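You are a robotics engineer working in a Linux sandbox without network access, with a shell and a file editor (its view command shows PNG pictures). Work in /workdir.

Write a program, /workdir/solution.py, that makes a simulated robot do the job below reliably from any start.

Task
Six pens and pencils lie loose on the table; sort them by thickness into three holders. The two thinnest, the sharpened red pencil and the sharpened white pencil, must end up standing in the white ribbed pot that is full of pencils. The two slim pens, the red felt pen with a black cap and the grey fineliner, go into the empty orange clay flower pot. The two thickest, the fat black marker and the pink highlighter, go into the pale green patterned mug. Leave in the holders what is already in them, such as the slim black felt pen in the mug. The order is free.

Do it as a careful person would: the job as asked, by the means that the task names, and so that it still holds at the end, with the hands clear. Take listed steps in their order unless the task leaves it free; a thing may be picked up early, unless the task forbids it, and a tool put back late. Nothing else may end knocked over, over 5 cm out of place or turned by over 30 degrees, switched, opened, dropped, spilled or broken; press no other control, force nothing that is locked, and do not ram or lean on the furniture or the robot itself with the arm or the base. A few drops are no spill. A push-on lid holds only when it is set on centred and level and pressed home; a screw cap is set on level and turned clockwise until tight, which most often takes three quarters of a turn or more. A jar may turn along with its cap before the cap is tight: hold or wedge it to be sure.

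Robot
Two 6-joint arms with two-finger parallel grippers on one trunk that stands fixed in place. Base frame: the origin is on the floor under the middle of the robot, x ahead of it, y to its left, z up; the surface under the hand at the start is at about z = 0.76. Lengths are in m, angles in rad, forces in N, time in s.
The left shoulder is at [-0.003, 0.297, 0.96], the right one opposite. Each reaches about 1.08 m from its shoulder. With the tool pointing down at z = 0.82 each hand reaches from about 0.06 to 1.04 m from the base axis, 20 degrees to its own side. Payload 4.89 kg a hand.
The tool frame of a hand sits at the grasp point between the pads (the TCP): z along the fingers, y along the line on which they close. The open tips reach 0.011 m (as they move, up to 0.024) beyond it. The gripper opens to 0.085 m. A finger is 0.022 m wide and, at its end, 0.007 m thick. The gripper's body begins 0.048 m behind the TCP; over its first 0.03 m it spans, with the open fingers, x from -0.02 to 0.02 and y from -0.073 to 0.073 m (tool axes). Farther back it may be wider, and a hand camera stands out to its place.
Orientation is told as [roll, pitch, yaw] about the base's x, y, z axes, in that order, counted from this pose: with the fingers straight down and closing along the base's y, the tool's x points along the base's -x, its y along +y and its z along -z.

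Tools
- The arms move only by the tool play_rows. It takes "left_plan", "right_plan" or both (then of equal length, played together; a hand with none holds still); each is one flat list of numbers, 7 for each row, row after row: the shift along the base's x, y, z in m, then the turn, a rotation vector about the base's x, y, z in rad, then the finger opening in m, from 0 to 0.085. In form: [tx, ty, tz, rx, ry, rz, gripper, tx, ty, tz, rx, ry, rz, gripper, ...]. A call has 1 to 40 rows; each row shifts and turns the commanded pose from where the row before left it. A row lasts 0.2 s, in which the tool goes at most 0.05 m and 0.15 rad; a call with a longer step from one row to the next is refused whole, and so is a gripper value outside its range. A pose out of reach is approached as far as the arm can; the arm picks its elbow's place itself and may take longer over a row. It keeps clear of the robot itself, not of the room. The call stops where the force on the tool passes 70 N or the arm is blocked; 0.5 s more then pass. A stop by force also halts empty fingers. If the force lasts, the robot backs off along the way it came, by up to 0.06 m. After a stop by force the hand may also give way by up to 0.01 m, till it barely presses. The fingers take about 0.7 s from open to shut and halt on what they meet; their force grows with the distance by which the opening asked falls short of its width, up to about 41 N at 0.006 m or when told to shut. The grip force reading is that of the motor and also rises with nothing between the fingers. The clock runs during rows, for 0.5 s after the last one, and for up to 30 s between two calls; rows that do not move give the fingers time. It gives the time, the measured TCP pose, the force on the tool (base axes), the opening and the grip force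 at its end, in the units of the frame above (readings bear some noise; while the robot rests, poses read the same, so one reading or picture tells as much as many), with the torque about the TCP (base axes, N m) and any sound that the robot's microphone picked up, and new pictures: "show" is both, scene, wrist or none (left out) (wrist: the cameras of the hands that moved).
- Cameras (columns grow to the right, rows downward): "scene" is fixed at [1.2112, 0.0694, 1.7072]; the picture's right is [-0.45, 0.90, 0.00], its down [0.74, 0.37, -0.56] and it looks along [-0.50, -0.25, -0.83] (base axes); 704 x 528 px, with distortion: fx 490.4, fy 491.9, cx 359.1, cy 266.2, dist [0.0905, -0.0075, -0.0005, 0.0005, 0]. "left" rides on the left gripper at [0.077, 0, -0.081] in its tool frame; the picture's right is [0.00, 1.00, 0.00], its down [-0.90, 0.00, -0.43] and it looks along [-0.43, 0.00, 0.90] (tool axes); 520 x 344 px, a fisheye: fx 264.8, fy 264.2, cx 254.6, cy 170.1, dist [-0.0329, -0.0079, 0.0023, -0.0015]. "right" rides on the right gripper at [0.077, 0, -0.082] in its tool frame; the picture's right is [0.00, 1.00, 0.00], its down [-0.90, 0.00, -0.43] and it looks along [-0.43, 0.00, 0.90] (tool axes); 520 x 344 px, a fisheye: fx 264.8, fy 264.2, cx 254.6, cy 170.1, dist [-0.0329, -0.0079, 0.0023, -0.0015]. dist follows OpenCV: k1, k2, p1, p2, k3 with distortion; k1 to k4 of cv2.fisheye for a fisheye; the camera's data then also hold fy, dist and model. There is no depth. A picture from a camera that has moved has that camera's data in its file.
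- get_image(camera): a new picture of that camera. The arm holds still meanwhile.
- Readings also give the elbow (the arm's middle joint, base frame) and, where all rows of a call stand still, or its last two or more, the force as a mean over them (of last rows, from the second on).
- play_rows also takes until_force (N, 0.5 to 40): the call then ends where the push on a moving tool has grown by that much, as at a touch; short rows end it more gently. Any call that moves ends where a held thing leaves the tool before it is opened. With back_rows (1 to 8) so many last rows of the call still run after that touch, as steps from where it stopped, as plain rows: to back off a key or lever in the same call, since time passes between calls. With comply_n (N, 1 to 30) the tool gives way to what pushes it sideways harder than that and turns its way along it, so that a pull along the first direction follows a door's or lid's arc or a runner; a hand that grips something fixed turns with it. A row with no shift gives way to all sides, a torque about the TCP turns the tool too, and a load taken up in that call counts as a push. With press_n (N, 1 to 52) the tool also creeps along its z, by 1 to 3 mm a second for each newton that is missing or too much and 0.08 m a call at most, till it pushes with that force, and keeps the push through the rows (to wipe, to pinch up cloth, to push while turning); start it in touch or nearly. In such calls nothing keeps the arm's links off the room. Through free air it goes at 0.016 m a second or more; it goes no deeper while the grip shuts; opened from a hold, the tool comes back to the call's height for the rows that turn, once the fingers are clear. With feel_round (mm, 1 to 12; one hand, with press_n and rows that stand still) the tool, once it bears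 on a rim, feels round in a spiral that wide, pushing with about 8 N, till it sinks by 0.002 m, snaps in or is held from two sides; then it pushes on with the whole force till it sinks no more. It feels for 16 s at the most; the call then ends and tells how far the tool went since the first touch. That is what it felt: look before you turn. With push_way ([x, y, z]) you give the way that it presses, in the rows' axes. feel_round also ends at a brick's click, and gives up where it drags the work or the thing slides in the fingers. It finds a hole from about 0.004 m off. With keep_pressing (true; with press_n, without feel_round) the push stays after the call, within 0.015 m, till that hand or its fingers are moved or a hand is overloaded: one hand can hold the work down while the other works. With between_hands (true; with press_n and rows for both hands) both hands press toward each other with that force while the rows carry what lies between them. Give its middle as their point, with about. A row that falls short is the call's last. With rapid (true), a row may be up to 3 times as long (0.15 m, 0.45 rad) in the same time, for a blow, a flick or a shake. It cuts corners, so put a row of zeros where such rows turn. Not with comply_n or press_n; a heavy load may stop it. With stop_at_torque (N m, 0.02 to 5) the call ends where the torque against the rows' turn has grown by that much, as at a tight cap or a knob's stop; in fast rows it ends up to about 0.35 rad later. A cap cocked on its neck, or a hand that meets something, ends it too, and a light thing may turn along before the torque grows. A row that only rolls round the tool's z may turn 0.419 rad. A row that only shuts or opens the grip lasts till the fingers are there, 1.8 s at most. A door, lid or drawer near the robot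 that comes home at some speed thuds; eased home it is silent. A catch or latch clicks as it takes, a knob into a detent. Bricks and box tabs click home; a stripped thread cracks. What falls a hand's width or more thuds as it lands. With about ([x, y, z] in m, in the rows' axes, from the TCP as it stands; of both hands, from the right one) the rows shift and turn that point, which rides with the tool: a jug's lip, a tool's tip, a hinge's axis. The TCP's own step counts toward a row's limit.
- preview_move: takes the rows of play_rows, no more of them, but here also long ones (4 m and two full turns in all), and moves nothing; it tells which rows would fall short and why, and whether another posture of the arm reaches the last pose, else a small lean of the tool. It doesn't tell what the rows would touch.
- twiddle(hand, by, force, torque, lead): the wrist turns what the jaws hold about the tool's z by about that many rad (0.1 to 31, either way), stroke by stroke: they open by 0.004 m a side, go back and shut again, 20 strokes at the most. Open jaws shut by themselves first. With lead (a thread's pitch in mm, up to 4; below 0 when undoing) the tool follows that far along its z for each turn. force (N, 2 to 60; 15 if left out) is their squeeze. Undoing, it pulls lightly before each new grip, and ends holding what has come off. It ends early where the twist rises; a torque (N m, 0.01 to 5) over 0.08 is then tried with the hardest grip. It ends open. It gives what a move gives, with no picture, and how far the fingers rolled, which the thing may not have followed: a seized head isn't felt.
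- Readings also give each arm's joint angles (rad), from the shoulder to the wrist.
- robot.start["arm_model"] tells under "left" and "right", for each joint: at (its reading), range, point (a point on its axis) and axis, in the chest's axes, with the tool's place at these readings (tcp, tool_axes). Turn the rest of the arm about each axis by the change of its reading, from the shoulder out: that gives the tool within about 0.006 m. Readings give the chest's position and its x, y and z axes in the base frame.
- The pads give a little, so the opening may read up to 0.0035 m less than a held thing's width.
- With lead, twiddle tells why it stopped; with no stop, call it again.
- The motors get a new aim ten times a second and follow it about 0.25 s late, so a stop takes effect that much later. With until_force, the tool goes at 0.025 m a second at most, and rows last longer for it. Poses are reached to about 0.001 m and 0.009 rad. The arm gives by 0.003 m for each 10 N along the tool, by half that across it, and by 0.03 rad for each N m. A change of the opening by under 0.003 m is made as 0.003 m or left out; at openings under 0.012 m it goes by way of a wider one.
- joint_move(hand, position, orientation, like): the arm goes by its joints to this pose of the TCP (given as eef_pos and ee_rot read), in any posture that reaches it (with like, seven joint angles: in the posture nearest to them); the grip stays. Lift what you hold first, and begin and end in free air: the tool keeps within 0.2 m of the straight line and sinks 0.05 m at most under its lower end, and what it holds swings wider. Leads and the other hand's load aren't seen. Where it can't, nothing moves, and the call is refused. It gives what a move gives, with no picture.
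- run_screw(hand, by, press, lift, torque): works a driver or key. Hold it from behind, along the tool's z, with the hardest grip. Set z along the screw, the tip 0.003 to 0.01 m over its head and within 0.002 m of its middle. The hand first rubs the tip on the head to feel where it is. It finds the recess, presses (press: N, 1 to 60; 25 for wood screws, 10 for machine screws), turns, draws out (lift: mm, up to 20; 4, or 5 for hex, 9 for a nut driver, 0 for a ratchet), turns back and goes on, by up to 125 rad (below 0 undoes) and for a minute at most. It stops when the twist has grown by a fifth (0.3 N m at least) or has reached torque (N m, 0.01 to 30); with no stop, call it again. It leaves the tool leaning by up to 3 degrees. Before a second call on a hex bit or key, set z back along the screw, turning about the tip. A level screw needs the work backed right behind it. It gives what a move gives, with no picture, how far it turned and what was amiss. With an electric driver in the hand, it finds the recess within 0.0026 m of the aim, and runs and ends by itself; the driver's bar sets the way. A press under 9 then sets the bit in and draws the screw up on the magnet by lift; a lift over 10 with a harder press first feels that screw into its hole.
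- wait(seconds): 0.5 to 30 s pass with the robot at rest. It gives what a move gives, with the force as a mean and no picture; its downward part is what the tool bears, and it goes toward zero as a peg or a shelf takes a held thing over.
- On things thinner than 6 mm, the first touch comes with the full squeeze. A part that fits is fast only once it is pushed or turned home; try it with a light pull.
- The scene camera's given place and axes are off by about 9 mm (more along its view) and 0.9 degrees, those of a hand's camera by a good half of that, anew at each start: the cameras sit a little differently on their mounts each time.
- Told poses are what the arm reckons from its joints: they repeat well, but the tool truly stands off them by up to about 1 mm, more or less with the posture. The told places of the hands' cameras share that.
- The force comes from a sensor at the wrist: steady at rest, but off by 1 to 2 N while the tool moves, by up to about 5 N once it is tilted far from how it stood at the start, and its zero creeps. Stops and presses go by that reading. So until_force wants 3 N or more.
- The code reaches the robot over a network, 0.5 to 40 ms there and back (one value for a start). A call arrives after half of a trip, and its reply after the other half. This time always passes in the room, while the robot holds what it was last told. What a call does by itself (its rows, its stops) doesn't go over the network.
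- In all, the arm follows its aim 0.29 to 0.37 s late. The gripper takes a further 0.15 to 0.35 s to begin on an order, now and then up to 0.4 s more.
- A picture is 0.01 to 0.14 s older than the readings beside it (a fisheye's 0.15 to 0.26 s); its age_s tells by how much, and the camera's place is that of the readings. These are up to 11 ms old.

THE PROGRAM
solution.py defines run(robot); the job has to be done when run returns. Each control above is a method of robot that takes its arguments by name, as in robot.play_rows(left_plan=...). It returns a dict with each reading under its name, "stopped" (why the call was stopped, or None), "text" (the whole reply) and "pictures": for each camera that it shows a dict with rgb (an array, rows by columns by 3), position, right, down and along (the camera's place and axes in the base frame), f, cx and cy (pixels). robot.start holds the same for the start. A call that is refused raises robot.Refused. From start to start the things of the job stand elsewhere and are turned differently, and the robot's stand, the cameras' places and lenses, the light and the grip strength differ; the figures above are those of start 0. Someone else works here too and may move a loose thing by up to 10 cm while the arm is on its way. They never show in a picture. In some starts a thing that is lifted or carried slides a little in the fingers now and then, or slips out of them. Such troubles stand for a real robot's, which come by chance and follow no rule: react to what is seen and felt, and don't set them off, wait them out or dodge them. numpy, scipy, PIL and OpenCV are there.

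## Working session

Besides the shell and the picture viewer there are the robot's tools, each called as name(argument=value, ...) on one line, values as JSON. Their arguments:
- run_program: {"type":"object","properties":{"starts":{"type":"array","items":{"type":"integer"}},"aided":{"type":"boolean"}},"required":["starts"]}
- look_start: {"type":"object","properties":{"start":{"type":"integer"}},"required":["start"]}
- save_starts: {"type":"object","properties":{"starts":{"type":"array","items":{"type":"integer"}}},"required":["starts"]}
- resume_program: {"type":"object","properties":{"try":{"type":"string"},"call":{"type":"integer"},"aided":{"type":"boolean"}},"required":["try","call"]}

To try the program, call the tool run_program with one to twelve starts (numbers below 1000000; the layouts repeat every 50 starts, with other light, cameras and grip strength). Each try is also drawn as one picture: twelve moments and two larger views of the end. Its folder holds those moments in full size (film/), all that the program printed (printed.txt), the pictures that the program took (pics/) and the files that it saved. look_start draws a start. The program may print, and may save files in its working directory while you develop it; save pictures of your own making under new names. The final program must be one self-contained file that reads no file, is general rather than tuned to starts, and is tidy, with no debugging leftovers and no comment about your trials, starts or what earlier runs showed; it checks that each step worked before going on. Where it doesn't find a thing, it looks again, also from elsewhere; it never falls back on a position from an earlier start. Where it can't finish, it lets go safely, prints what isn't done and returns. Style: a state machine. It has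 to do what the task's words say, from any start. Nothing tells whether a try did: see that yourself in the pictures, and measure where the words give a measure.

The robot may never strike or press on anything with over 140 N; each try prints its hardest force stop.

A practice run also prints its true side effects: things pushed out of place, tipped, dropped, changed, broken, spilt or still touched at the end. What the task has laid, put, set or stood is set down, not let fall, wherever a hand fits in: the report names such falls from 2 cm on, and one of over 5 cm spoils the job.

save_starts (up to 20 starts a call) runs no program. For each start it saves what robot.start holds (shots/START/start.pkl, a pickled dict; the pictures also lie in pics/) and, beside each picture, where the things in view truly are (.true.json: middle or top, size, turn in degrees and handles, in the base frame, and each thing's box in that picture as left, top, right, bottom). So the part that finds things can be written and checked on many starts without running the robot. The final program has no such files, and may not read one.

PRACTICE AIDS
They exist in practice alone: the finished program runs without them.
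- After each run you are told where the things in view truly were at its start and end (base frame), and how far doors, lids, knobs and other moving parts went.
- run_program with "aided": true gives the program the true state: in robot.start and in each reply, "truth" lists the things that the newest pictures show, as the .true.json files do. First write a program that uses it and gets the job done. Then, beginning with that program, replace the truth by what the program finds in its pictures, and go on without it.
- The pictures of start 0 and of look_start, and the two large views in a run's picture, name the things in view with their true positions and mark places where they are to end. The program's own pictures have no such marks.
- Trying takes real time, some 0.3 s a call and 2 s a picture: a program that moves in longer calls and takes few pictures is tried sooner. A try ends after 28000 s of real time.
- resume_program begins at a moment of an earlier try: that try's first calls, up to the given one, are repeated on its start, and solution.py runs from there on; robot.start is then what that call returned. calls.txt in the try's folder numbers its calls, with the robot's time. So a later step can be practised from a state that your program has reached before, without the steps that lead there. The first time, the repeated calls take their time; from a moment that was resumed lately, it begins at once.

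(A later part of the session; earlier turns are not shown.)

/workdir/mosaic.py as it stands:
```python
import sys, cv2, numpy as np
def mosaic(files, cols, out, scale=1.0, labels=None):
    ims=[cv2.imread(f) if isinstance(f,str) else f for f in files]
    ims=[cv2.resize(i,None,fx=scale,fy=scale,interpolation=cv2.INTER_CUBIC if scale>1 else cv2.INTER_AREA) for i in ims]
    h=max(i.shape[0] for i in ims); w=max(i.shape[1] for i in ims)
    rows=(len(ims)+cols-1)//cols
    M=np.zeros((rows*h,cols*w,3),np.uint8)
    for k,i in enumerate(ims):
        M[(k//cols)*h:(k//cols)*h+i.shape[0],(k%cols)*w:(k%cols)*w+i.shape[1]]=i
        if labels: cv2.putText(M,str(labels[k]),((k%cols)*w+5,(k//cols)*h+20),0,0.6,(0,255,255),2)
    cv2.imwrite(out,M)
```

View /workdir/v/m0.png

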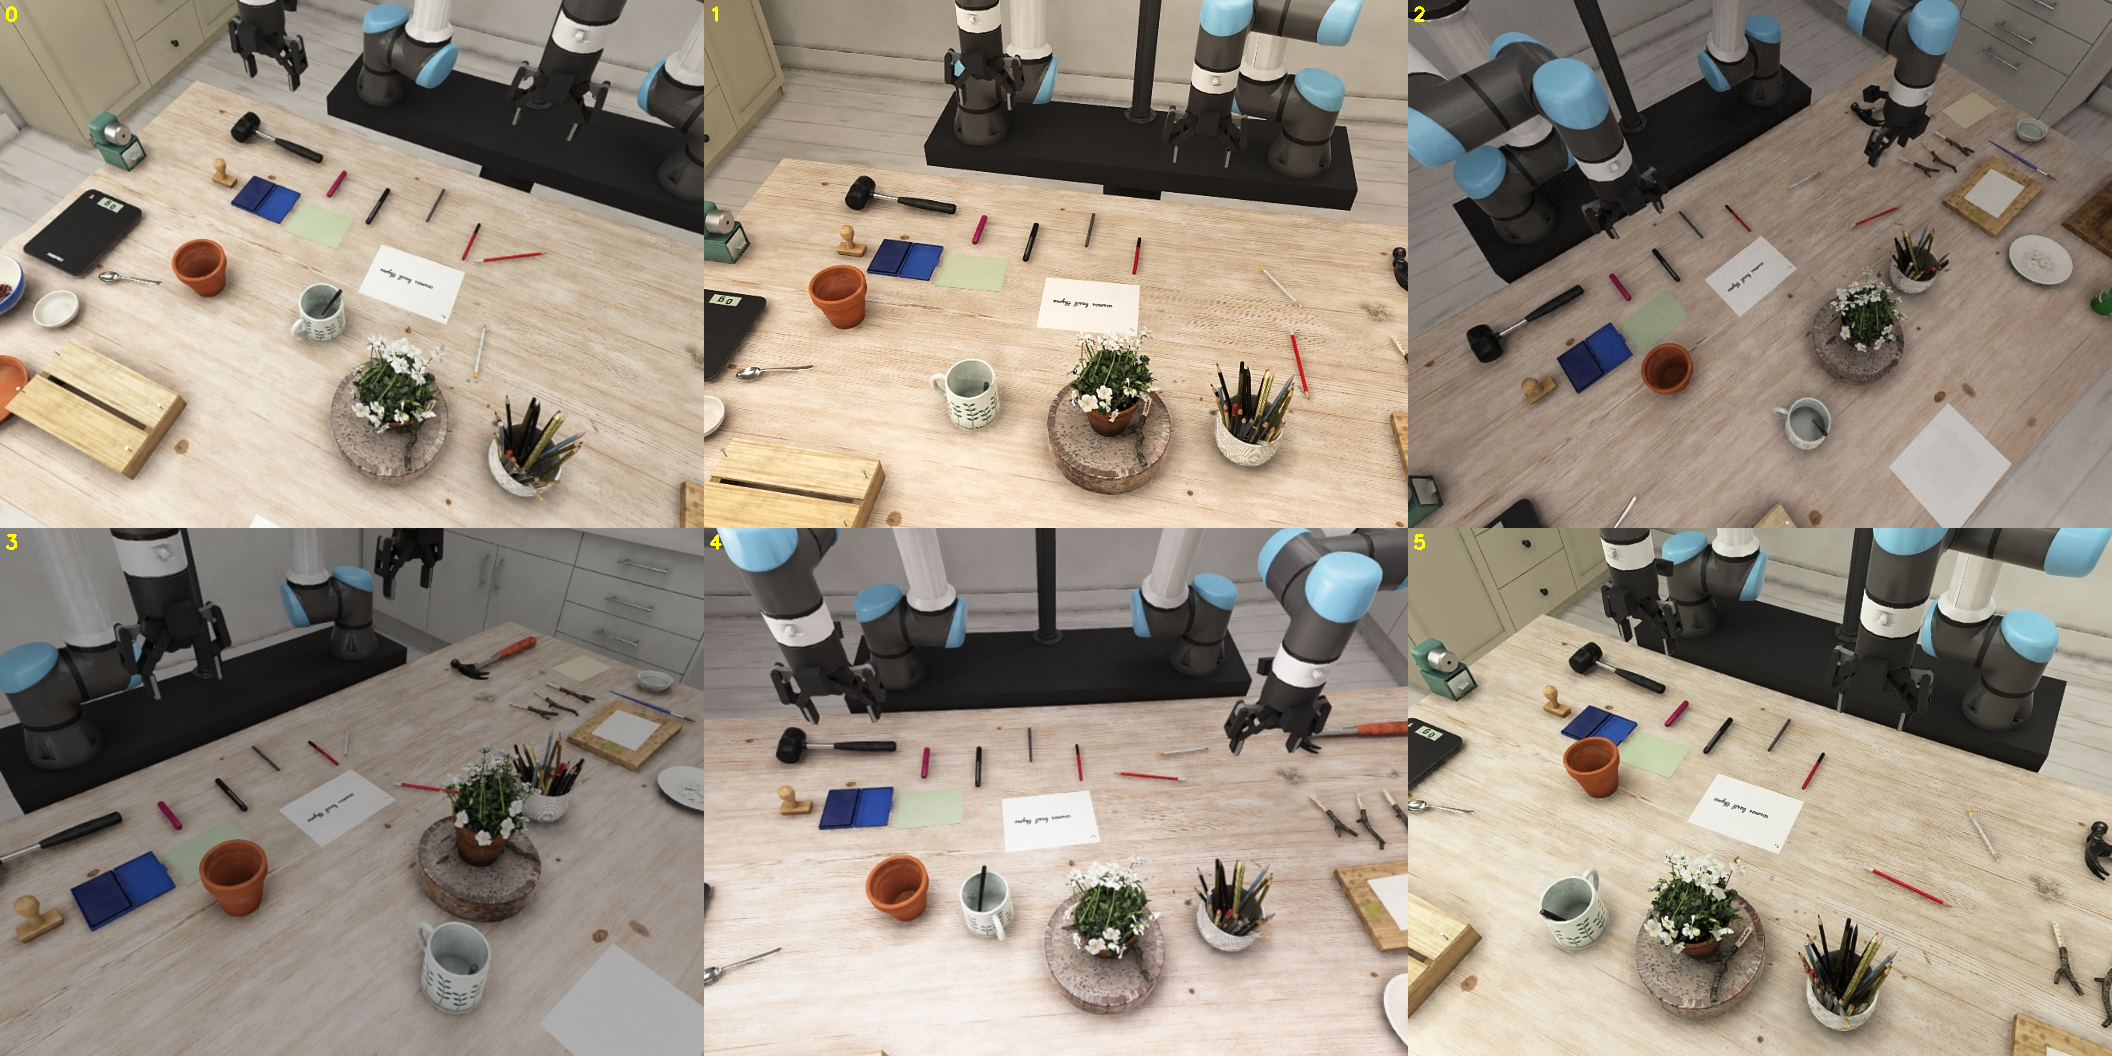

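View /workdir/v/s0.png

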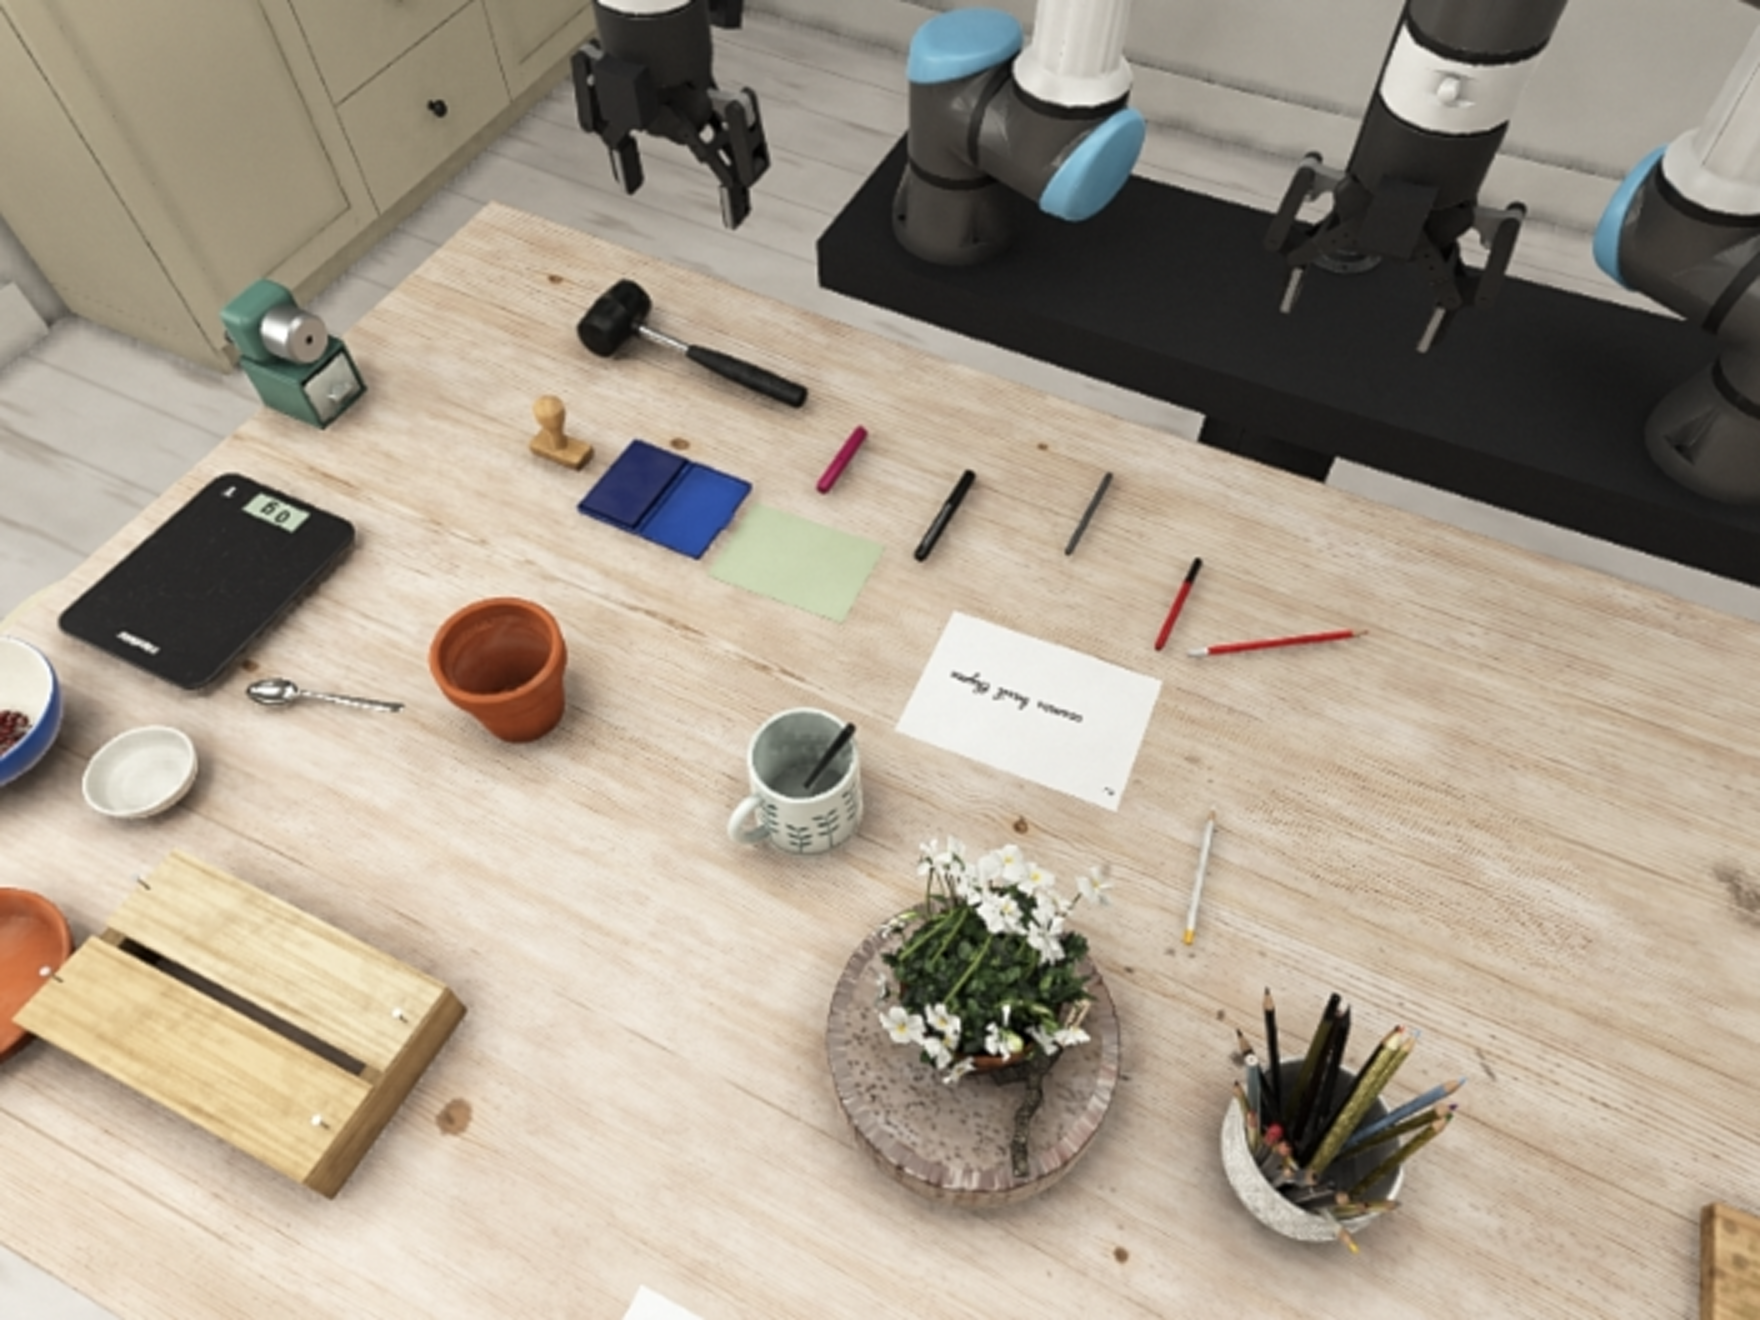

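```bash
cd /workdir; cat > truth.py <<'E'
import json, pickle
def truth(s):
    T={}
    for c in ['scene','left','right']:
        for t in json.load(open(f'/workdir/shots/{s}/pics/000_{c}.true.json'))['things']:
            T.setdefault(t['name'],t)
    return T
def start(s): return pickle.load(open(f'/workdir/shots/{s}/start.pkl','rb'))
E
python3 - <<'E'
from truth import *
import numpy as np
for s in range(40):
    T=truth(s); d=start(s)
    f=lambda n: ('%.3f %.3f %4d'%(*T[n].get('centre',T[n].get('top'))[:2],T[n]['yaw'])) if n in T else '-'
    print(s,'R',f('pencil with a red lead'),'| W',f('pencil with a white lead'),'| felt',f('felt pen')[:11],'| clay',f('new clay pot')[:12],'| mug',f('mug with a seedling pattern'),'| L',np.round(d['left_eef_pos'],2),np.round(d['right_eef_pos'],2),np.round(d['pictures']['scene']['position'],2), np.round(d['left_ee_rot'],1))
seen=set()
for s in range(40):
    for n,t in truth(s).items():
        if n not in seen and ('pencil' in n or 'cap' in n or 'viola' in n): seen.add(n); print(s,t)
E
python3 -c "
from mosaic import *
mosaic([f'shots/{i}/pics/000_{c}.png' for i in range(0,6) for c in ['right','left']],4,'v/m1.png',1,[i for i in range(6) for c in 'ab'])"
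```

```text
0 R 0.452 0.099  125 | W 0.710 0.109 -172 | felt 0.455 0.000 | clay 0.830 -0.497 | mug 0.821 -0.221  -20 | L [0.47 0.06 1.15] [ 0.55 -0.44  1.14] [1.21 0.07 1.71] [0. 0. 0.]
1 R 0.698 0.395    7 | W 0.492 0.369   37 | felt 0.455 0.050 | clay 0.740 -0.532 | mug 0.917 -0.223  -94 | L [0.54 0.15 1.11] [ 0.5  -0.26  1.16] [1.64 0.09 1.86] [ 0. -0. -0.]
2 R 0.654 0.365   75 | W 0.418 0.296   83 | felt 0.405 0.050 | clay 0.674 -0.349 | mug 0.940 -0.188 -150 | L [0.66 0.3  1.08] [ 0.51 -0.24  1.14] [ 1.01 -0.34  1.78] [0. 0. 0.]
3 R 0.663 0.159   38 | W 0.403 0.121  -42 | felt 0.405 0.050 | clay 0.662 -0.321 | mug 0.990 -0.149 -178 | L [0.53 0.17 1.16] [ 0.56 -0.29  1.14] [ 1.22 -0.51  1.49] [0. 0. 0.]
4 R 0.458 0.218 -102 | W 0.380 0.325   95 | felt 0.405 0.050 | clay 0.757 -0.327 | mug 0.808 -0.159   23 | L [0.68 0.32 1.08] [ 0.6  -0.36  1.13] [ 1.23 -0.07  1.67] [0. 0. 0.]
5 R 0.594 0.377   87 | W 0.408 0.479   39 | felt 0.405 0.100 | clay 0.649 -0.304 | mug 0.915 -0.132 -170 | L [0.58 0.24 1.14] [ 0.52 -0.2   1.09] [1.18 0.37 1.67] [0. 0. 0.]
6 R 0.488 0.167   18 | W 0.589 0.318   63 | felt 0.455 0.000 | clay 0.730 -0.570 | mug 0.854 -0.230  -55 | L [0.53 0.18 1.16] [ 0.53 -0.32  1.16] [1.22 0.47 1.46] [0. 0. 0.]
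7 R 0.413 0.256  -82 | W 0.608 0.339 -178 | felt 0.405 0.050 | clay 0.686 -0.429 | mug 0.739 -0.157 -104 | L [0.51 0.22 1.17] [ 0.52 -0.2   1.13] [ 1.23 -0.32  1.6 ] [ 0. -0. -0.]
8 R 0.365 0.264  -11 | W 0.480 0.197  -15 | felt 0.405 0.000 | clay 0.831 -0.418 | mug 0.843 -0.236 -151 | L [0.53 0.17 1.15] [ 0.5  -0.33  1.17] [ 1.   -0.52  1.8 ] [0. 0. 0.]
9 R 0.469 0.495 -163 | W 0.327 0.311  -55 | felt 0.405 0.100 | clay 0.848 -0.359 | mug 0.887 -0.093 -163 | L [0.63 0.31 1.09] [ 0.56 -0.24  1.08] [ 1.19 -0.5   1.6 ] [0. 0. 0.]
10 R 0.686 0.430 -128 | W 0.680 0.230  -98 | felt 0.405 0.050 | clay 0.718 -0.552 | mug 0.963 -0.131    0 | L [0.51 0.24 1.14] [ 0.56 -0.23  1.16] [1.18 0.13 1.82] [0. 0. 0.]
11 R 0.402 0.225  -66 | W 0.279 0.187 -139 | felt 0.405 0.100 | clay 0.740 -0.309 | mug 0.821 -0.118 -143 | L [0.52 0.22 1.16] [ 0.53 -0.18  1.09] [1.1  0.01 1.74] [0. 0. 0.]
12 R 0.574 0.178   64 | W 0.419 0.150  162 | felt 0.405 0.050 | clay 0.707 -0.491 | mug 0.745 -0.155  -50 | L [0.53 0.18 1.14] [ 0.46 -0.32  1.16] [ 1.26 -0.06  1.66] [-0. -0.  0.]
13 R 0.611 0.272   26 | W 0.539 0.455 -143 | felt 0.405 0.100 | clay 0.701 -0.471 | mug 0.799 -0.113 -131 | L [0.51 0.23 1.11] [ 0.56 -0.24  1.15] [1.27 0.41 1.55] [ 0.  0. -0.]
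14 R 0.641 0.503  -77 | W 0.315 0.302  129 | felt 0.405 0.100 | clay 0.808 -0.379 | mug 0.912 -0.102 -107 | L [0.5  0.24 1.16] [ 0.54 -0.13  1.09] [1.35 0.08 1.68] [0. 0. 0.]
15 R 0.736 0.447  -62 | W 0.345 0.250  175 | felt 0.455 0.100 | clay 0.796 -0.248 | mug 1.017 -0.108  171 | L [0.57 0.27 1.16] [ 0.52 -0.2   1.18] [1.36 0.18 1.63] [-0. -0.  0.]
16 R 0.730 0.525  144 | W 0.396 0.474  100 | felt 0.455 0.100 | clay 0.750 -0.293 | mug 0.954 -0.099 -102 | L [0.5  0.34 1.14] [ 0.53 -0.17  1.16] [ 1.2  -0.45  1.54] [0. 0. 0.]
17 R 0.404 0.360  -89 | W 0.502 0.480  -11 | felt 0.405 0.050 | clay 0.844 -0.358 | mug 0.810 -0.191 -104 | L [0.66 0.3  1.08] [ 0.52 -0.2   1.13] [1.5  0.   1.99] [0. 0. 0.]
18 R 0.537 0.292  129 | W 0.610 0.126    6 | felt 0.405 0.050 | clay 0.757 -0.465 | mug 0.947 -0.198  -90 | L [0.54 0.15 1.12] [ 0.64 -0.38  1.14] [1.18 0.39 1.54] [0. 0. 0.]
19 R 0.675 0.432   12 | W 0.380 0.236  -53 | felt 0.405 0.000 | clay 0.754 -0.446 | mug 0.815 -0.229 -159 | L [0.55 0.12 1.15] [ 0.59 -0.35  1.09] [1.25 0.03 1.7 ] [0. 0. 0.]
20 R 0.615 0.221 -147 | W 0.441 0.121    2 | felt 0.405 0.050 | clay 0.739 -0.395 | mug 0.869 -0.165 -139 | L [0.54 0.13 1.15] [ 0.6  -0.25  1.08] [1.04 0.59 1.46] [0. 0. 0.]
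21 R 0.600 0.164  -50 | W 0.364 0.065  163 | felt 0.405 0.000 | clay 0.698 -0.297 | mug 1.031 -0.208   -7 | L [0.55 0.12 1.14] [ 0.55 -0.3   1.16] [ 1.26 -0.21  1.7 ] [0. 0. 0.]
22 R 0.538 0.410  130 | W 0.717 0.336 -126 | felt 0.455 0.050 | clay 0.787 -0.194 | mug 1.037 -0.186 -142 | L [0.51 0.24 1.16] [ 0.57 -0.3   1.17] [ 1.48 -0.2   1.51] [ 0. -0.  0.]
23 R 0.530 0.184  -31 | W 0.383 0.255  -96 | felt 0.405 0.050 | clay 0.801 -0.346 | mug 0.961 -0.151   38 | L [0.54 0.15 1.15] [ 0.52 -0.21  1.1 ] [1.26 0.35 1.55] [0. 0. 0.]
24 R 0.709 0.136 -100 | W 0.448 0.237  -31 | felt 0.405 0.100 | clay 0.722 -0.283 | mug 0.885 -0.113  -33 | L [0.62 0.28 1.08] [ 0.58 -0.29  1.11] [ 0.98 -0.37  1.71] [0. 0. 0.]
25 R 0.443 0.463 -126 | W 0.688 0.125  117 | felt 0.405 0.050 | clay 0.653 -0.523 | mug 0.965 -0.211  -85 | L [0.52 0.21 1.11] [ 0.53 -0.33  1.09] [1.44 0.08 1.57] [0. 0. 0.]
26 R 0.498 0.416  108 | W 0.580 0.271   22 | felt 0.405 0.050 | clay 0.757 -0.156 | mug 1.049 -0.183 -100 | L [0.55 0.3  1.12] [ 0.59 -0.28  1.16] [ 0.58 -0.84  1.49] [0. 0. 0.]
27 R 0.610 0.323  -83 | W 0.376 0.243 -151 | felt 0.455 0.100 | clay 0.747 -0.364 | mug 0.791 -0.122  168 | L [0.65 0.32 1.11] [ 0.53 -0.18  1.15] [1.22 0.05 1.69] [-0.  0. -0.]
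28 R 0.460 0.481   -1 | W 0.415 0.219 -145 | felt 0.405 0.050 | clay 0.663 -0.390 | mug 0.846 -0.182 -130 | L [0.59 0.21 1.14] [ 0.5  -0.25  1.18] [0.05 0.75 1.48] [0. 0. 0.]
29 R 0.769 0.458 -129 | W 0.427 0.435   97 | felt 0.455 0.050 | clay 0.802 -0.180 | mug 0.967 -0.154  153 | L [0.52 0.22 1.11] [ 0.59 -0.22  1.13] [ 1.13 -0.16  1.79] [0. 0. 0.]
30 R 0.664 0.256   56 | W 0.400 0.106   15 | felt 0.455 0.050 | clay 0.734 -0.546 | mug 0.970 -0.153  -43 | L [0.46 0.12 1.17] [ 0.55 -0.32  1.13] [0.56 0.61 1.65] [0. 0. 0.]
31 R 0.653 0.170  -23 | W 0.411 0.295  -66 | felt 0.405 0.100 | clay 0.764 -0.291 | mug 0.850 -0.098 -155 | L [0.52 0.2  1.17] [ 0.56 -0.2   1.08] [1.16 0.15 1.67] [-0.  0. -0.]
32 R 0.775 0.479  120 | W 0.694 0.450   93 | felt 0.455 0.100 | clay 0.701 -0.450 | mug 0.881 -0.115  136 | L [0.58 0.33 1.09] [ 0.53 -0.18  1.09] [1.43 0.33 1.49] [0. 0. 0.]
33 R 0.572 0.339 -148 | W 0.449 0.147  -28 | felt 0.405 0.050 | clay 0.674 -0.386 | mug 0.764 -0.144    4 | L [0.54 0.16 1.12] [ 0.5  -0.25  1.11] [ 1.3  -0.09  1.52] [0. 0. 0.]
34 R 0.475 0.291  165 | W 0.595 0.421   24 | felt 0.405 0.050 | clay 0.746 -0.404 | mug 0.803 -0.175  -73 | L [0.58 0.24 1.1 ] [ 0.57 -0.26  1.1 ] [1.26 0.14 1.63] [0. 0. 0.]
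35 R 0.672 0.309  -97 | W 0.252 0.293  -65 | felt 0.405 0.100 | clay 0.679 -0.428 | mug 0.793 -0.095   11 | L [0.56 0.3  1.17] [ 0.53 -0.17  1.13] [1.26 0.29 1.6 ] [ 0.  0. -0.]
36 R 0.467 0.374   85 | W 0.440 0.205   94 | felt 0.405 0.100 | clay 0.864 -0.365 | mug 0.851 -0.114    6 | L [0.5  0.26 1.16] [ 0.52 -0.2   1.15] [1.49 0.31 1.96] [-0. -0.  0.]
37 R 0.658 0.409   25 | W 0.469 0.206  126 | felt 0.405 0.000 | clay 0.763 -0.399 | mug 1.020 -0.217   -7 | L [0.53 0.18 1.09] [ 0.57 -0.27  1.14] [ 1.14 -0.26  1.79] [ 0.  0. -0.]
38 R 0.579 0.357  -21 | W 0.348 0.358  148 | felt 0.405 0.050 | clay 0.687 -0.261 | mug 0.952 -0.182 -100 | L [0.53 0.19 1.12] [ 0.54 -0.17  1.13] [1.21 0.83 1.84] [0. 0. 0.]
39 R 0.364 0.238   87 | W 0.440 0.184  -43 | felt 0.405 0.050 | clay 0.763 -0.444 | mug 0.828 -0.152 -145 | L [0.59 0.24 1.16] [ 0.57 -0.38  1.11] [ 1.36 -0.3   1.51] [0. 0. 0.]
0 {'name': 'pencil with a red lead', 'centre': [0.452, 0.099, 0.764], 'size': [0.176, 0.007, 0.007], 'yaw': 125.0, 'tilt': 0, 'foot_top_z': [0.76, 0.767], 'box': [475, 252, 547, 263]}
0 {'name': 'pencil pot', 'top': [0.899, 0.238, 0.767], 'size': [0.067, 0.067], 'yaw': -90.0}
0 {'name': 'pencil with a white lead', 'centre': [0.71, 0.109, 0.763], 'size': [0.133, 0.007, 0.007], 'yaw': -172.0, 'tilt': 0, 'foot_top_z': [0.76, 0.767], 'box': [473, 322, 487, 378]}
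0 {'name': 'felt pen cap', 'centre': [0.407, 0.0, 0.765], 'size': [0.009, 0.009, 0.034], 'yaw': -90.0, 'tilt': 90, 'foot_top_z': [0.76, 0.769], 'box': [473, 223, 481, 234]}
0 {'name': 'highlighter cap', 'centre': [0.409, -0.38, 0.768], 'size': [0.016, 0.016, 0.052], 'yaw': -90.0, 'tilt': 89, 'foot_top_z': [0.76, 0.776], 'box': [334, 170, 347, 186]}
1 {'name': 'front left viola flower', 'centre': [0.879, 0.052, 0.978], 'size': [0.033, 0.025, 0.014], 'yaw': -90.0, 'tilt': 0, 'foot_top_z': [0.972, 0.985], 'box': [406, 332, 426, 342]}
1 {'name': 'lowest front viola flower', 'centre': [0.868, 0.031, 0.958], 'size': [0.032, 0.033, 0.018], 'yaw': -90.0, 'tilt': 0, 'foot_top_z': [0.95, 0.967], 'box': [398, 331, 412, 343]}
1 {'name': 'high middle viola flower', 'centre': [0.912, 0.03, 1.011], 'size': [0.027, 0.029, 0.011], 'yaw': -90.0, 'tilt': 0, 'foot_top_z': [1.006, 1.017], 'box': [393, 331, 409, 345]}
1 {'name': 'marker cap', 'centre': [0.413, -0.2, 0.768], 'size': [0.015, 0.015, 0.052], 'yaw': -90.0, 'tilt': 90, 'foot_top_z': [0.76, 0.775], 'box': [325, 223, 335, 239]}
2 {'name': 'pencil with a black lead', 'centre': [0.812, 0.268, 0.834], 'size': [0.15, 0.007, 0.007], 'yaw': 9.0, 'tilt': 63, 'foot_top_z': [0.765, 0.902], 'box': [486, 238, 496, 275]}
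2 {'name': 'pencil with a sky blue lead', 'centre': [0.82, 0.324, 0.843], 'size': [0.16, 0.007, 0.007], 'yaw': 131.0, 'tilt': 76, 'foot_top_z': [0.766, 0.92], 'box': [502, 223, 520, 271]}
2 {'name': 'pencil with a dark grey lead', 'centre': [0.814, 0.277, 0.825], 'size': [0.134, 0.007, 0.007], 'yaw': 13.0, 'tilt': 63, 'foot_top_z': [0.765, 0.886], 'box': [490, 241, 499, 270]}
2 {'name': 'pencil with a violet lead', 'centre': [0.827, 0.328, 0.842], 'size': [0.154, 0.007, 0.007], 'yaw': 112.0, 'tilt': 83, 'foot_top_z': [0.766, 0.919], 'box': [508, 228, 526, 261]}
2 {'name': 'hb graphite pencil', 'centre': [0.825, 0.25, 0.839], 'size': [0.165, 0.007, 0.007], 'yaw': -130.0, 'tilt': 83, 'foot_top_z': [0.765, 0.913], 'box': [482, 251, 500, 277]}
2 {'name': 'nine-b graphite pencil', 'centre': [0.817, 0.287, 0.825], 'size': [0.149, 0.008, 0.008], 'yaw': -166.0, 'tilt': 50, 'foot_top_z': [0.765, 0.885], 'box': [490, 241, 504, 272]}
3 {'name': 'right-hand viola flower', 'centre': [0.849, -0.008, 0.99], 'size': [0.024, 0.026, 0.01], 'yaw': -90.0, 'tilt': 0, 'foot_top_z': [0.985, 0.994], 'box': [446, 249, 463, 261]}
4 {'name': 'pencil with a light blue lead', 'centre': [0.822, 0.307, 0.827], 'size': [0.16, 0.007, 0.007], 'yaw': 167.0, 'tilt': 56, 'foot_top_z': [0.765, 0.889], 'box': [529, 329, 543, 405]}
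18 {'name': 'low left viola flower', 'centre': [0.903, 0.114, 0.951], 'size': [0.021, 0.017, 0.018], 'yaw': -90.0, 'tilt': 0, 'foot_top_z': [0.942, 0.96], 'box': [313, 371, 330, 380]}
```

View /workdir/v/m1.png

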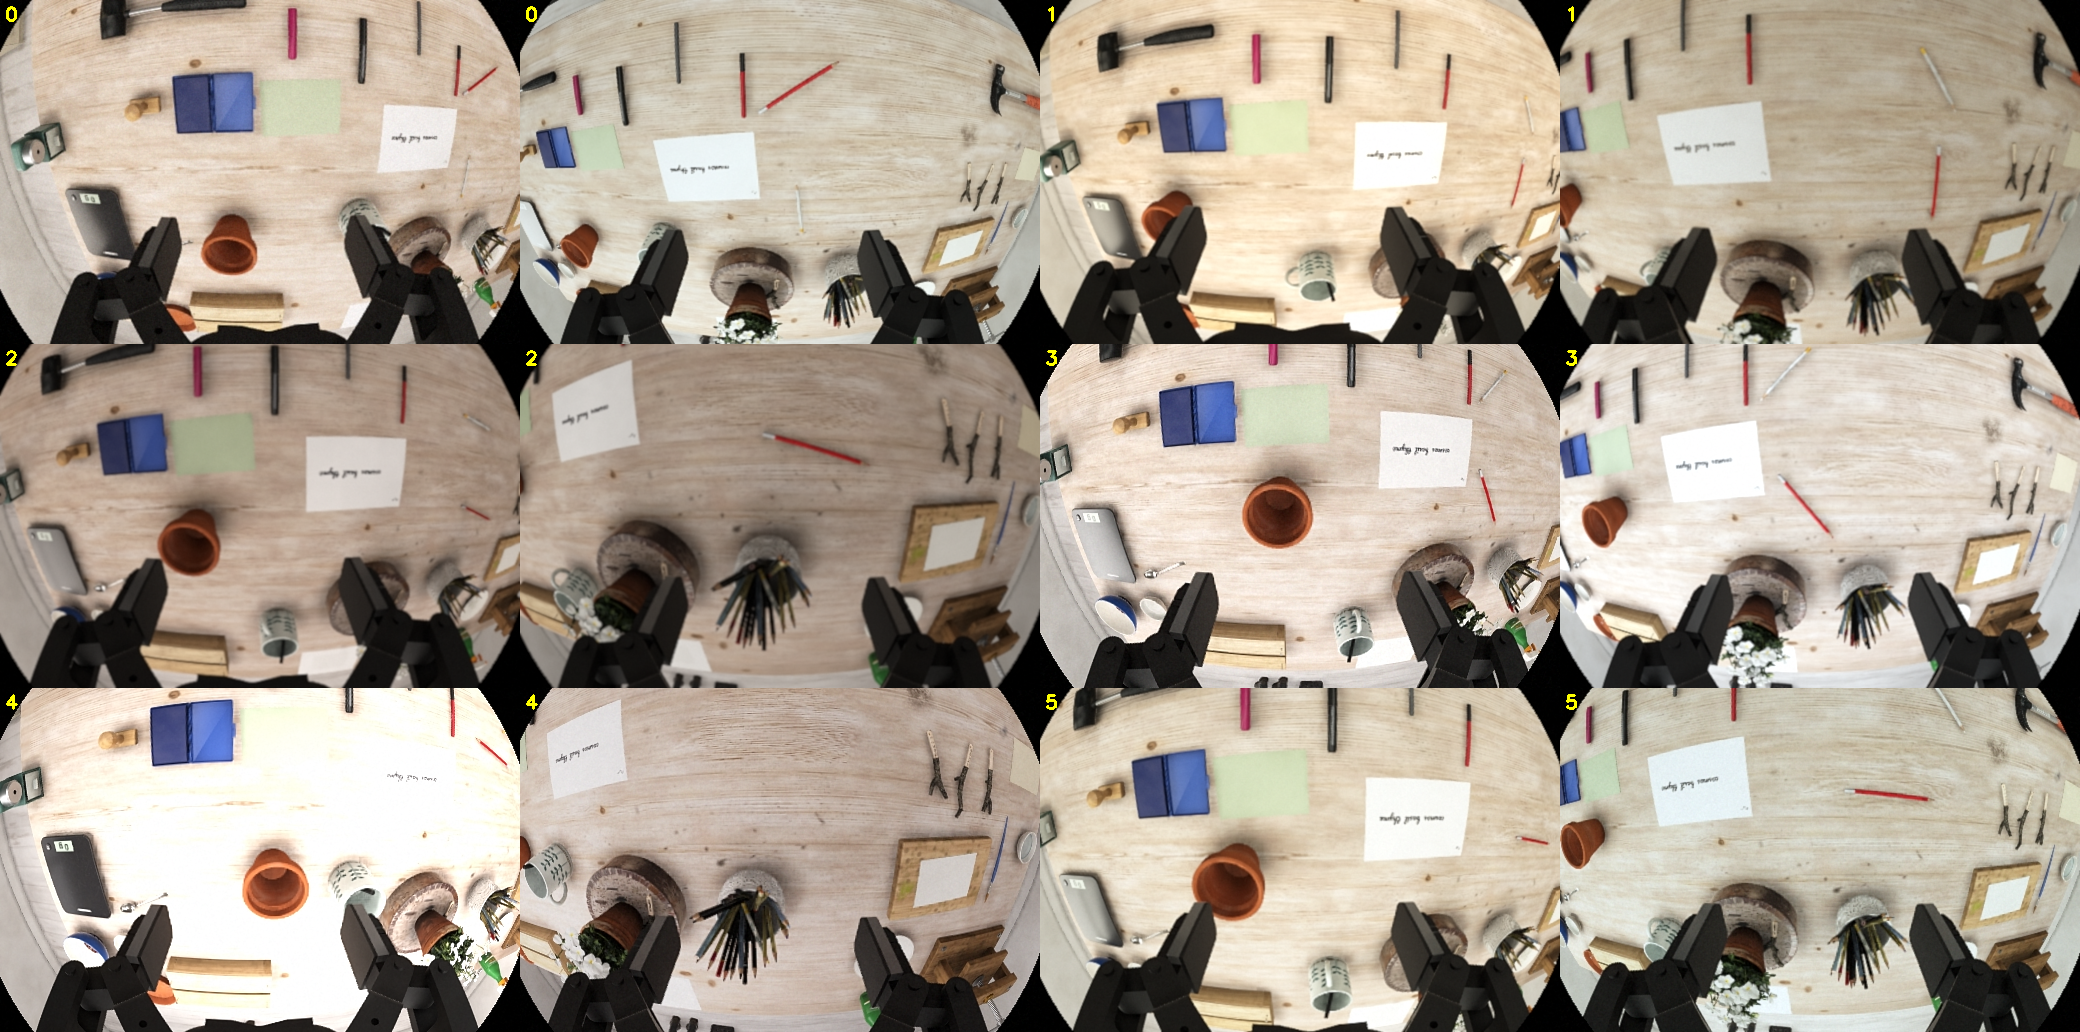

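```bash
cd /workdir; python3 - <<'E'
from truth import *
import numpy as np
for s in range(40):
    d=start(s)
    out=[]
    for c in ['scene','left','right']:
        p=d['pictures'][c]; im=p['rgb']; h,w=im.shape[:2]
        roi=im[h//6:h//2,w//4:3*w//4] if c!='scene' else im[h//2:,w//4:3*w//4]
        out.append('%s med %s sat %.2f f %.0f'%(c,np.median(roi.reshape(-1,3),0).astype(int),(roi.min(2)>=250).mean(),p['f']))
    R0=np.diag([-1,1,-1.])
    print(s,' | '.join(out), np.round(R0.T@(d['pictures']['left']['position']-d['left_eef_pos']),3), np.round(R0.T@d['pictures']['left']['along'],2))
E
cat > solution.py <<'E'
import numpy as np, pickle, time, json
from scipy.spatial.transform import Rotation as Rot
R0=np.diag([-1.,1.,-1.])
def pose(rd,h): return np.array(rd[h+'_eef_pos']), Rot.from_euler('xyz',rd[h+'_ee_rot']).as_matrix()@R0
def ori(yaw,pitch,roll=0): return Rot.from_euler('xyz',[roll,pitch,yaw],degrees=True).as_matrix()@R0
def run(robot):
    st={'rd':robot.start}; log=[]
    def move(h,p,R,g=0.085,**k):
        p0,Rc=pose(st['rd'],h)
        dp=np.array(p)-p0; dr=Rot.from_matrix(R@Rc.T).as_rotvec()
        n=int(max(np.linalg.norm(dp)/0.045,np.linalg.norm(dr)/0.14))+1
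        t=time.time()
        rd=robot.play_rows(**{h+'_plan':(list(dp/n)+list(dr/n)+[g])*n},**k)
        st['rd']=rd
        p1,R1=pose(rd,h)
        print(h,n,'err',np.round(p1-p,4),np.round(Rot.from_matrix(R1@R.T).as_rotvec(),4),rd['stopped'],rd['clock'],rd[h+'_joint angles'],'%.1fs'%(time.time()-t))
        return rd
    def snap(c):
        t=time.time()
        rd=robot.get_image(camera=c); log.append(rd); print('pic %.1f'%(time.time()-t), rd['clock']); return rd
    T={t['name']:t for t in robot.start['truth']} if isinstance(robot.start['truth'],list) else None
    pot=np.array([0.899,0.238,0.76])
    r=move('left',[0.6,0.3,1.1],ori(0,0)); print(r['text']); r=snap('left'); print(r['text']); print(r.keys())
    move('left',[0.8,0.24,1.05],ori(0,0)); snap('left')
    move('left',[0.93,0.24,1.03],ori(0,0)); snap('left')
    move('left',[0.88,0.30,1.03],ori(60,0)); snap('left')
    move('left',[0.88,0.24,1.03],ori(120,0)); snap('left')
    move('left',[0.89,0.24,1.00],ori(150,30)); snap('left'); snap('scene')
    move('left',[0.88,0.24,1.05],ori(60,0))
    move('left',[0.88,0.30,1.00],ori(-60,0)); snap('left')
    move('left',[0.80,0.24,0.98],ori(0,-35),0.0); snap('left'); snap('scene')
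    move('left',[0.6,0.3,1.1],ori(0,0))
    move('right',[0.8,-0.22,1.0],ori(0,0)); snap('right')
    move('right',[0.88,-0.22,0.98],ori(0,0)); snap('right')
    move('right',[0.88,-0.5,0.98],ori(0,0)); snap('right')
    move('right',[0.5,-0.25,0.9],ori(0,0)); snap('right')
    move('right',[0.5,-0.25,0.85],ori(0,45),0.03); snap('right'); snap('scene')
    print(robot.preview_move(right_plan=[0,0,0.2,0,-1.57,0,0.03, 0.6,0,0,0,0,0,0.03, 0.2,0,0,0,0,0,0.03]))
    pickle.dump(log,open('log.pkl','wb'))
E
```

```text
0 scene med [213 198 179] sat 0.00 f 490 | left med [207 197 178] sat 0.00 f 265 | right med [218 204 183] sat 0.00 f 265 [ 0.078 -0.    -0.081] [-0.43 -0.    0.9 ]
1 scene med [223 200 170] sat 0.00 f 693 | left med [182 170 148] sat 0.00 f 265 | right med [240 223 190] sat 0.11 f 265 [ 0.077 -0.    -0.081] [-0.43 -0.    0.9 ]
2 scene med [160 143 126] sat 0.00 f 417 | left med [156 138 123] sat 0.00 f 265 | right med [175 159 138] sat 0.00 f 265 [ 0.076 -0.    -0.081] [-0.43  0.    0.9 ]
3 scene med [151 142 132] sat 0.00 f 506 | left med [228 219 208] sat 0.16 f 265 | right med [219 209 192] sat 0.00 f 265 [ 0.076  0.    -0.081] [-0.43  0.    0.9 ]
4 scene med [221 206 192] sat 0.00 f 493 | left med [192 174 161] sat 0.00 f 265 | right med [255 255 251] sat 0.54 f 265 [ 0.077  0.001 -0.081] [-0.43 -0.    0.9 ]
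5 scene med [201 187 162] sat 0.00 f 533 | left med [206 201 183] sat 0.00 f 265 | right med [220 214 188] sat 0.02 f 265 [ 0.076  0.    -0.081] [-0.43 -0.    0.9 ]
6 scene med [206 188 170] sat 0.00 f 506 | left med [229 213 200] sat 0.09 f 265 | right med [205 206 195] sat 0.00 f 265 [ 0.077 -0.001 -0.081] [-0.43 -0.    0.9 ]
7 scene med [228 216 205] sat 0.05 f 527 | left med [223 209 193] sat 0.09 f 265 | right med [254 252 226] sat 0.26 f 265 [ 0.077  0.001 -0.081] [-0.43  0.    0.9 ]
8 scene med [217 209 192] sat 0.00 f 410 | left med [229 215 196] sat 0.10 f 265 | right med [206 205 190] sat 0.00 f 265 [ 0.076  0.001 -0.081] [-0.43  0.    0.9 ]
9 scene med [208 194 180] sat 0.00 f 450 | left med [189 175 160] sat 0.00 f 265 | right med [253 242 222] sat 0.11 f 265 [ 0.077 -0.    -0.081] [-0.43 -0.    0.9 ]
10 scene med [211 200 180] sat 0.00 f 511 | left med [229 222 198] sat 0.07 f 265 | right med [233 218 188] sat 0.00 f 265 [ 0.077  0.001 -0.081] [-0.43 -0.    0.9 ]
11 scene med [234 207 177] sat 0.00 f 445 | left med [255 242 210] sat 0.17 f 265 | right med [223 214 190] sat 0.00 f 265 [ 0.077  0.001 -0.081] [-0.43  0.    0.9 ]
12 scene med [235 216 198] sat 0.00 f 510 | left med [203 190 177] sat 0.00 f 265 | right med [229 223 211] sat 0.01 f 265 [ 0.076  0.001 -0.081] [-0.43 -0.    0.9 ]
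13 scene med [185 166 147] sat 0.00 f 516 | left med [182 162 139] sat 0.00 f 265 | right med [230 225 203] sat 0.13 f 265 [ 0.076  0.    -0.081] [-0.43  0.    0.9 ]
14 scene med [197 186 171] sat 0.00 f 514 | left med [210 193 171] sat 0.03 f 265 | right med [229 223 199] sat 0.26 f 265 [ 0.077  0.001 -0.081] [-0.43 -0.    0.9 ]
15 scene med [202 179 164] sat 0.00 f 542 | left med [210 197 191] sat 0.07 f 265 | right med [216 202 186] sat 0.00 f 265 [ 0.078 -0.001 -0.081] [-0.43 -0.    0.9 ]
16 scene med [225 208 190] sat 0.00 f 506 | left med [205 188 169] sat 0.00 f 265 | right med [237 234 213] sat 0.20 f 265 [ 0.077 -0.    -0.081] [-0.43 -0.    0.9 ]
17 scene med [168 161 153] sat 0.00 f 694 | left med [187 170 155] sat 0.00 f 265 | right med [209 194 172] sat 0.00 f 265 [ 0.077  0.    -0.081] [-0.43 -0.    0.9 ]
18 scene med [188 181 159] sat 0.00 f 513 | left med [235 204 170] sat 0.00 f 265 | right med [234 206 174] sat 0.00 f 265 [ 0.076 -0.    -0.081] [-0.43 -0.    0.9 ]
19 scene med [175 167 167] sat 0.00 f 505 | left med [185 178 176] sat 0.00 f 265 | right med [218 212 207] sat 0.00 f 265 [ 0.076 -0.001 -0.081] [-0.43 -0.    0.9 ]
20 scene med [225 206 186] sat 0.03 f 557 | left med [240 216 193] sat 0.00 f 265 | right med [196 179 161] sat 0.00 f 265 [ 0.077  0.    -0.081] [-0.43 -0.    0.9 ]
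21 scene med [202 187 174] sat 0.00 f 426 | left med [208 185 166] sat 0.00 f 265 | right med [200 187 172] sat 0.00 f 265 [ 0.077  0.001 -0.081] [-0.43  0.    0.9 ]
22 scene med [203 201 191] sat 0.00 f 497 | left med [217 209 201] sat 0.04 f 265 | right med [241 241 233] sat 0.14 f 265 [ 0.077  0.001 -0.081] [-0.43 -0.    0.9 ]
23 scene med [204 185 172] sat 0.00 f 573 | left med [216 211 203] sat 0.00 f 265 | right med [217 221 211] sat 0.00 f 265 [ 0.078 -0.    -0.081] [-0.43 -0.    0.9 ]
24 scene med [198 192 178] sat 0.00 f 487 | left med [165 156 143] sat 0.00 f 265 | right med [203 187 161] sat 0.00 f 265 [ 0.077  0.    -0.081] [-0.43  0.    0.9 ]
25 scene med [192 194 190] sat 0.00 f 516 | left med [170 166 163] sat 0.00 f 265 | right med [233 235 232] sat 0.07 f 265 [ 0.078 -0.001 -0.081] [-0.43  0.    0.9 ]
26 scene med [224 202 184] sat 0.00 f 453 | left med [205 197 183] sat 0.00 f 265 | right med [212 206 194] sat 0.00 f 265 [ 0.077 -0.    -0.081] [-0.43 -0.    0.9 ]
27 scene med [225 211 196] sat 0.03 f 480 | left med [201 190 176] sat 0.00 f 265 | right med [234 216 193] sat 0.00 f 265 [ 0.076  0.    -0.081] [-0.43 -0.    0.9 ]
28 scene med [186 168 153] sat 0.00 f 582 | left med [203 194 182] sat 0.00 f 265 | right med [197 189 171] sat 0.00 f 265 [ 0.077  0.001 -0.081] [-0.43  0.    0.9 ]
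29 scene med [198 195 186] sat 0.00 f 448 | left med [231 223 210] sat 0.07 f 265 | right med [188 204 201] sat 0.00 f 265 [ 0.077 -0.    -0.081] [-0.43 -0.    0.9 ]
30 scene med [208 189 172] sat 0.00 f 531 | left med [221 202 182] sat 0.00 f 265 | right med [233 214 194] sat 0.00 f 265 [ 0.076  0.    -0.081] [-0.43 -0.    0.9 ]
31 scene med [222 209 191] sat 0.02 f 487 | left med [200 186 172] sat 0.00 f 265 | right med [224 210 185] sat 0.00 f 265 [ 0.076  0.001 -0.081] [-0.43 -0.    0.9 ]
32 scene med [228 216 202] sat 0.04 f 526 | left med [220 203 188] sat 0.02 f 265 | right med [215 212 199] sat 0.00 f 265 [ 0.077  0.001 -0.081] [-0.43  0.    0.9 ]
33 scene med [207 196 204] sat 0.00 f 505 | left med [214 219 219] sat 0.01 f 265 | right med [183 175 165] sat 0.00 f 265 [ 0.077  0.    -0.081] [-0.43  0.    0.9 ]
34 scene med [223 208 185] sat 0.04 f 527 | left med [241 228 201] sat 0.05 f 265 | right med [224 211 181] sat 0.00 f 265 [ 0.077 -0.001 -0.081] [-0.43  0.    0.9 ]
35 scene med [217 207 196] sat 0.03 f 526 | left med [208 195 181] sat 0.00 f 265 | right med [203 202 189] sat 0.00 f 265 [ 0.076  0.    -0.081] [-0.43 -0.    0.9 ]
36 scene med [237 213 189] sat 0.00 f 694 | left med [225 205 185] sat 0.09 f 265 | right med [240 231 207] sat 0.17 f 265 [ 0.078  0.001 -0.08 ] [-0.43 -0.    0.9 ]
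37 scene med [214 220 217] sat 0.00 f 422 | left med [220 210 198] sat 0.07 f 265 | right med [245 241 230] sat 0.24 f 265 [ 0.076  0.    -0.081] [-0.43 -0.    0.9 ]
38 scene med [214 198 181] sat 0.00 f 682 | left med [191 180 165] sat 0.00 f 265 | right med [225 229 216] sat 0.04 f 265 [ 0.077 -0.    -0.081] [-0.43 -0.    0.9 ]
39 scene med [233 219 199] sat 0.04 f 576 | left med [242 218 194] sat 0.08 f 265 | right med [229 209 187] sat 0.00 f 265 [ 0.077 -0.001 -0.081] [-0.43 -0.    0.9 ]
```

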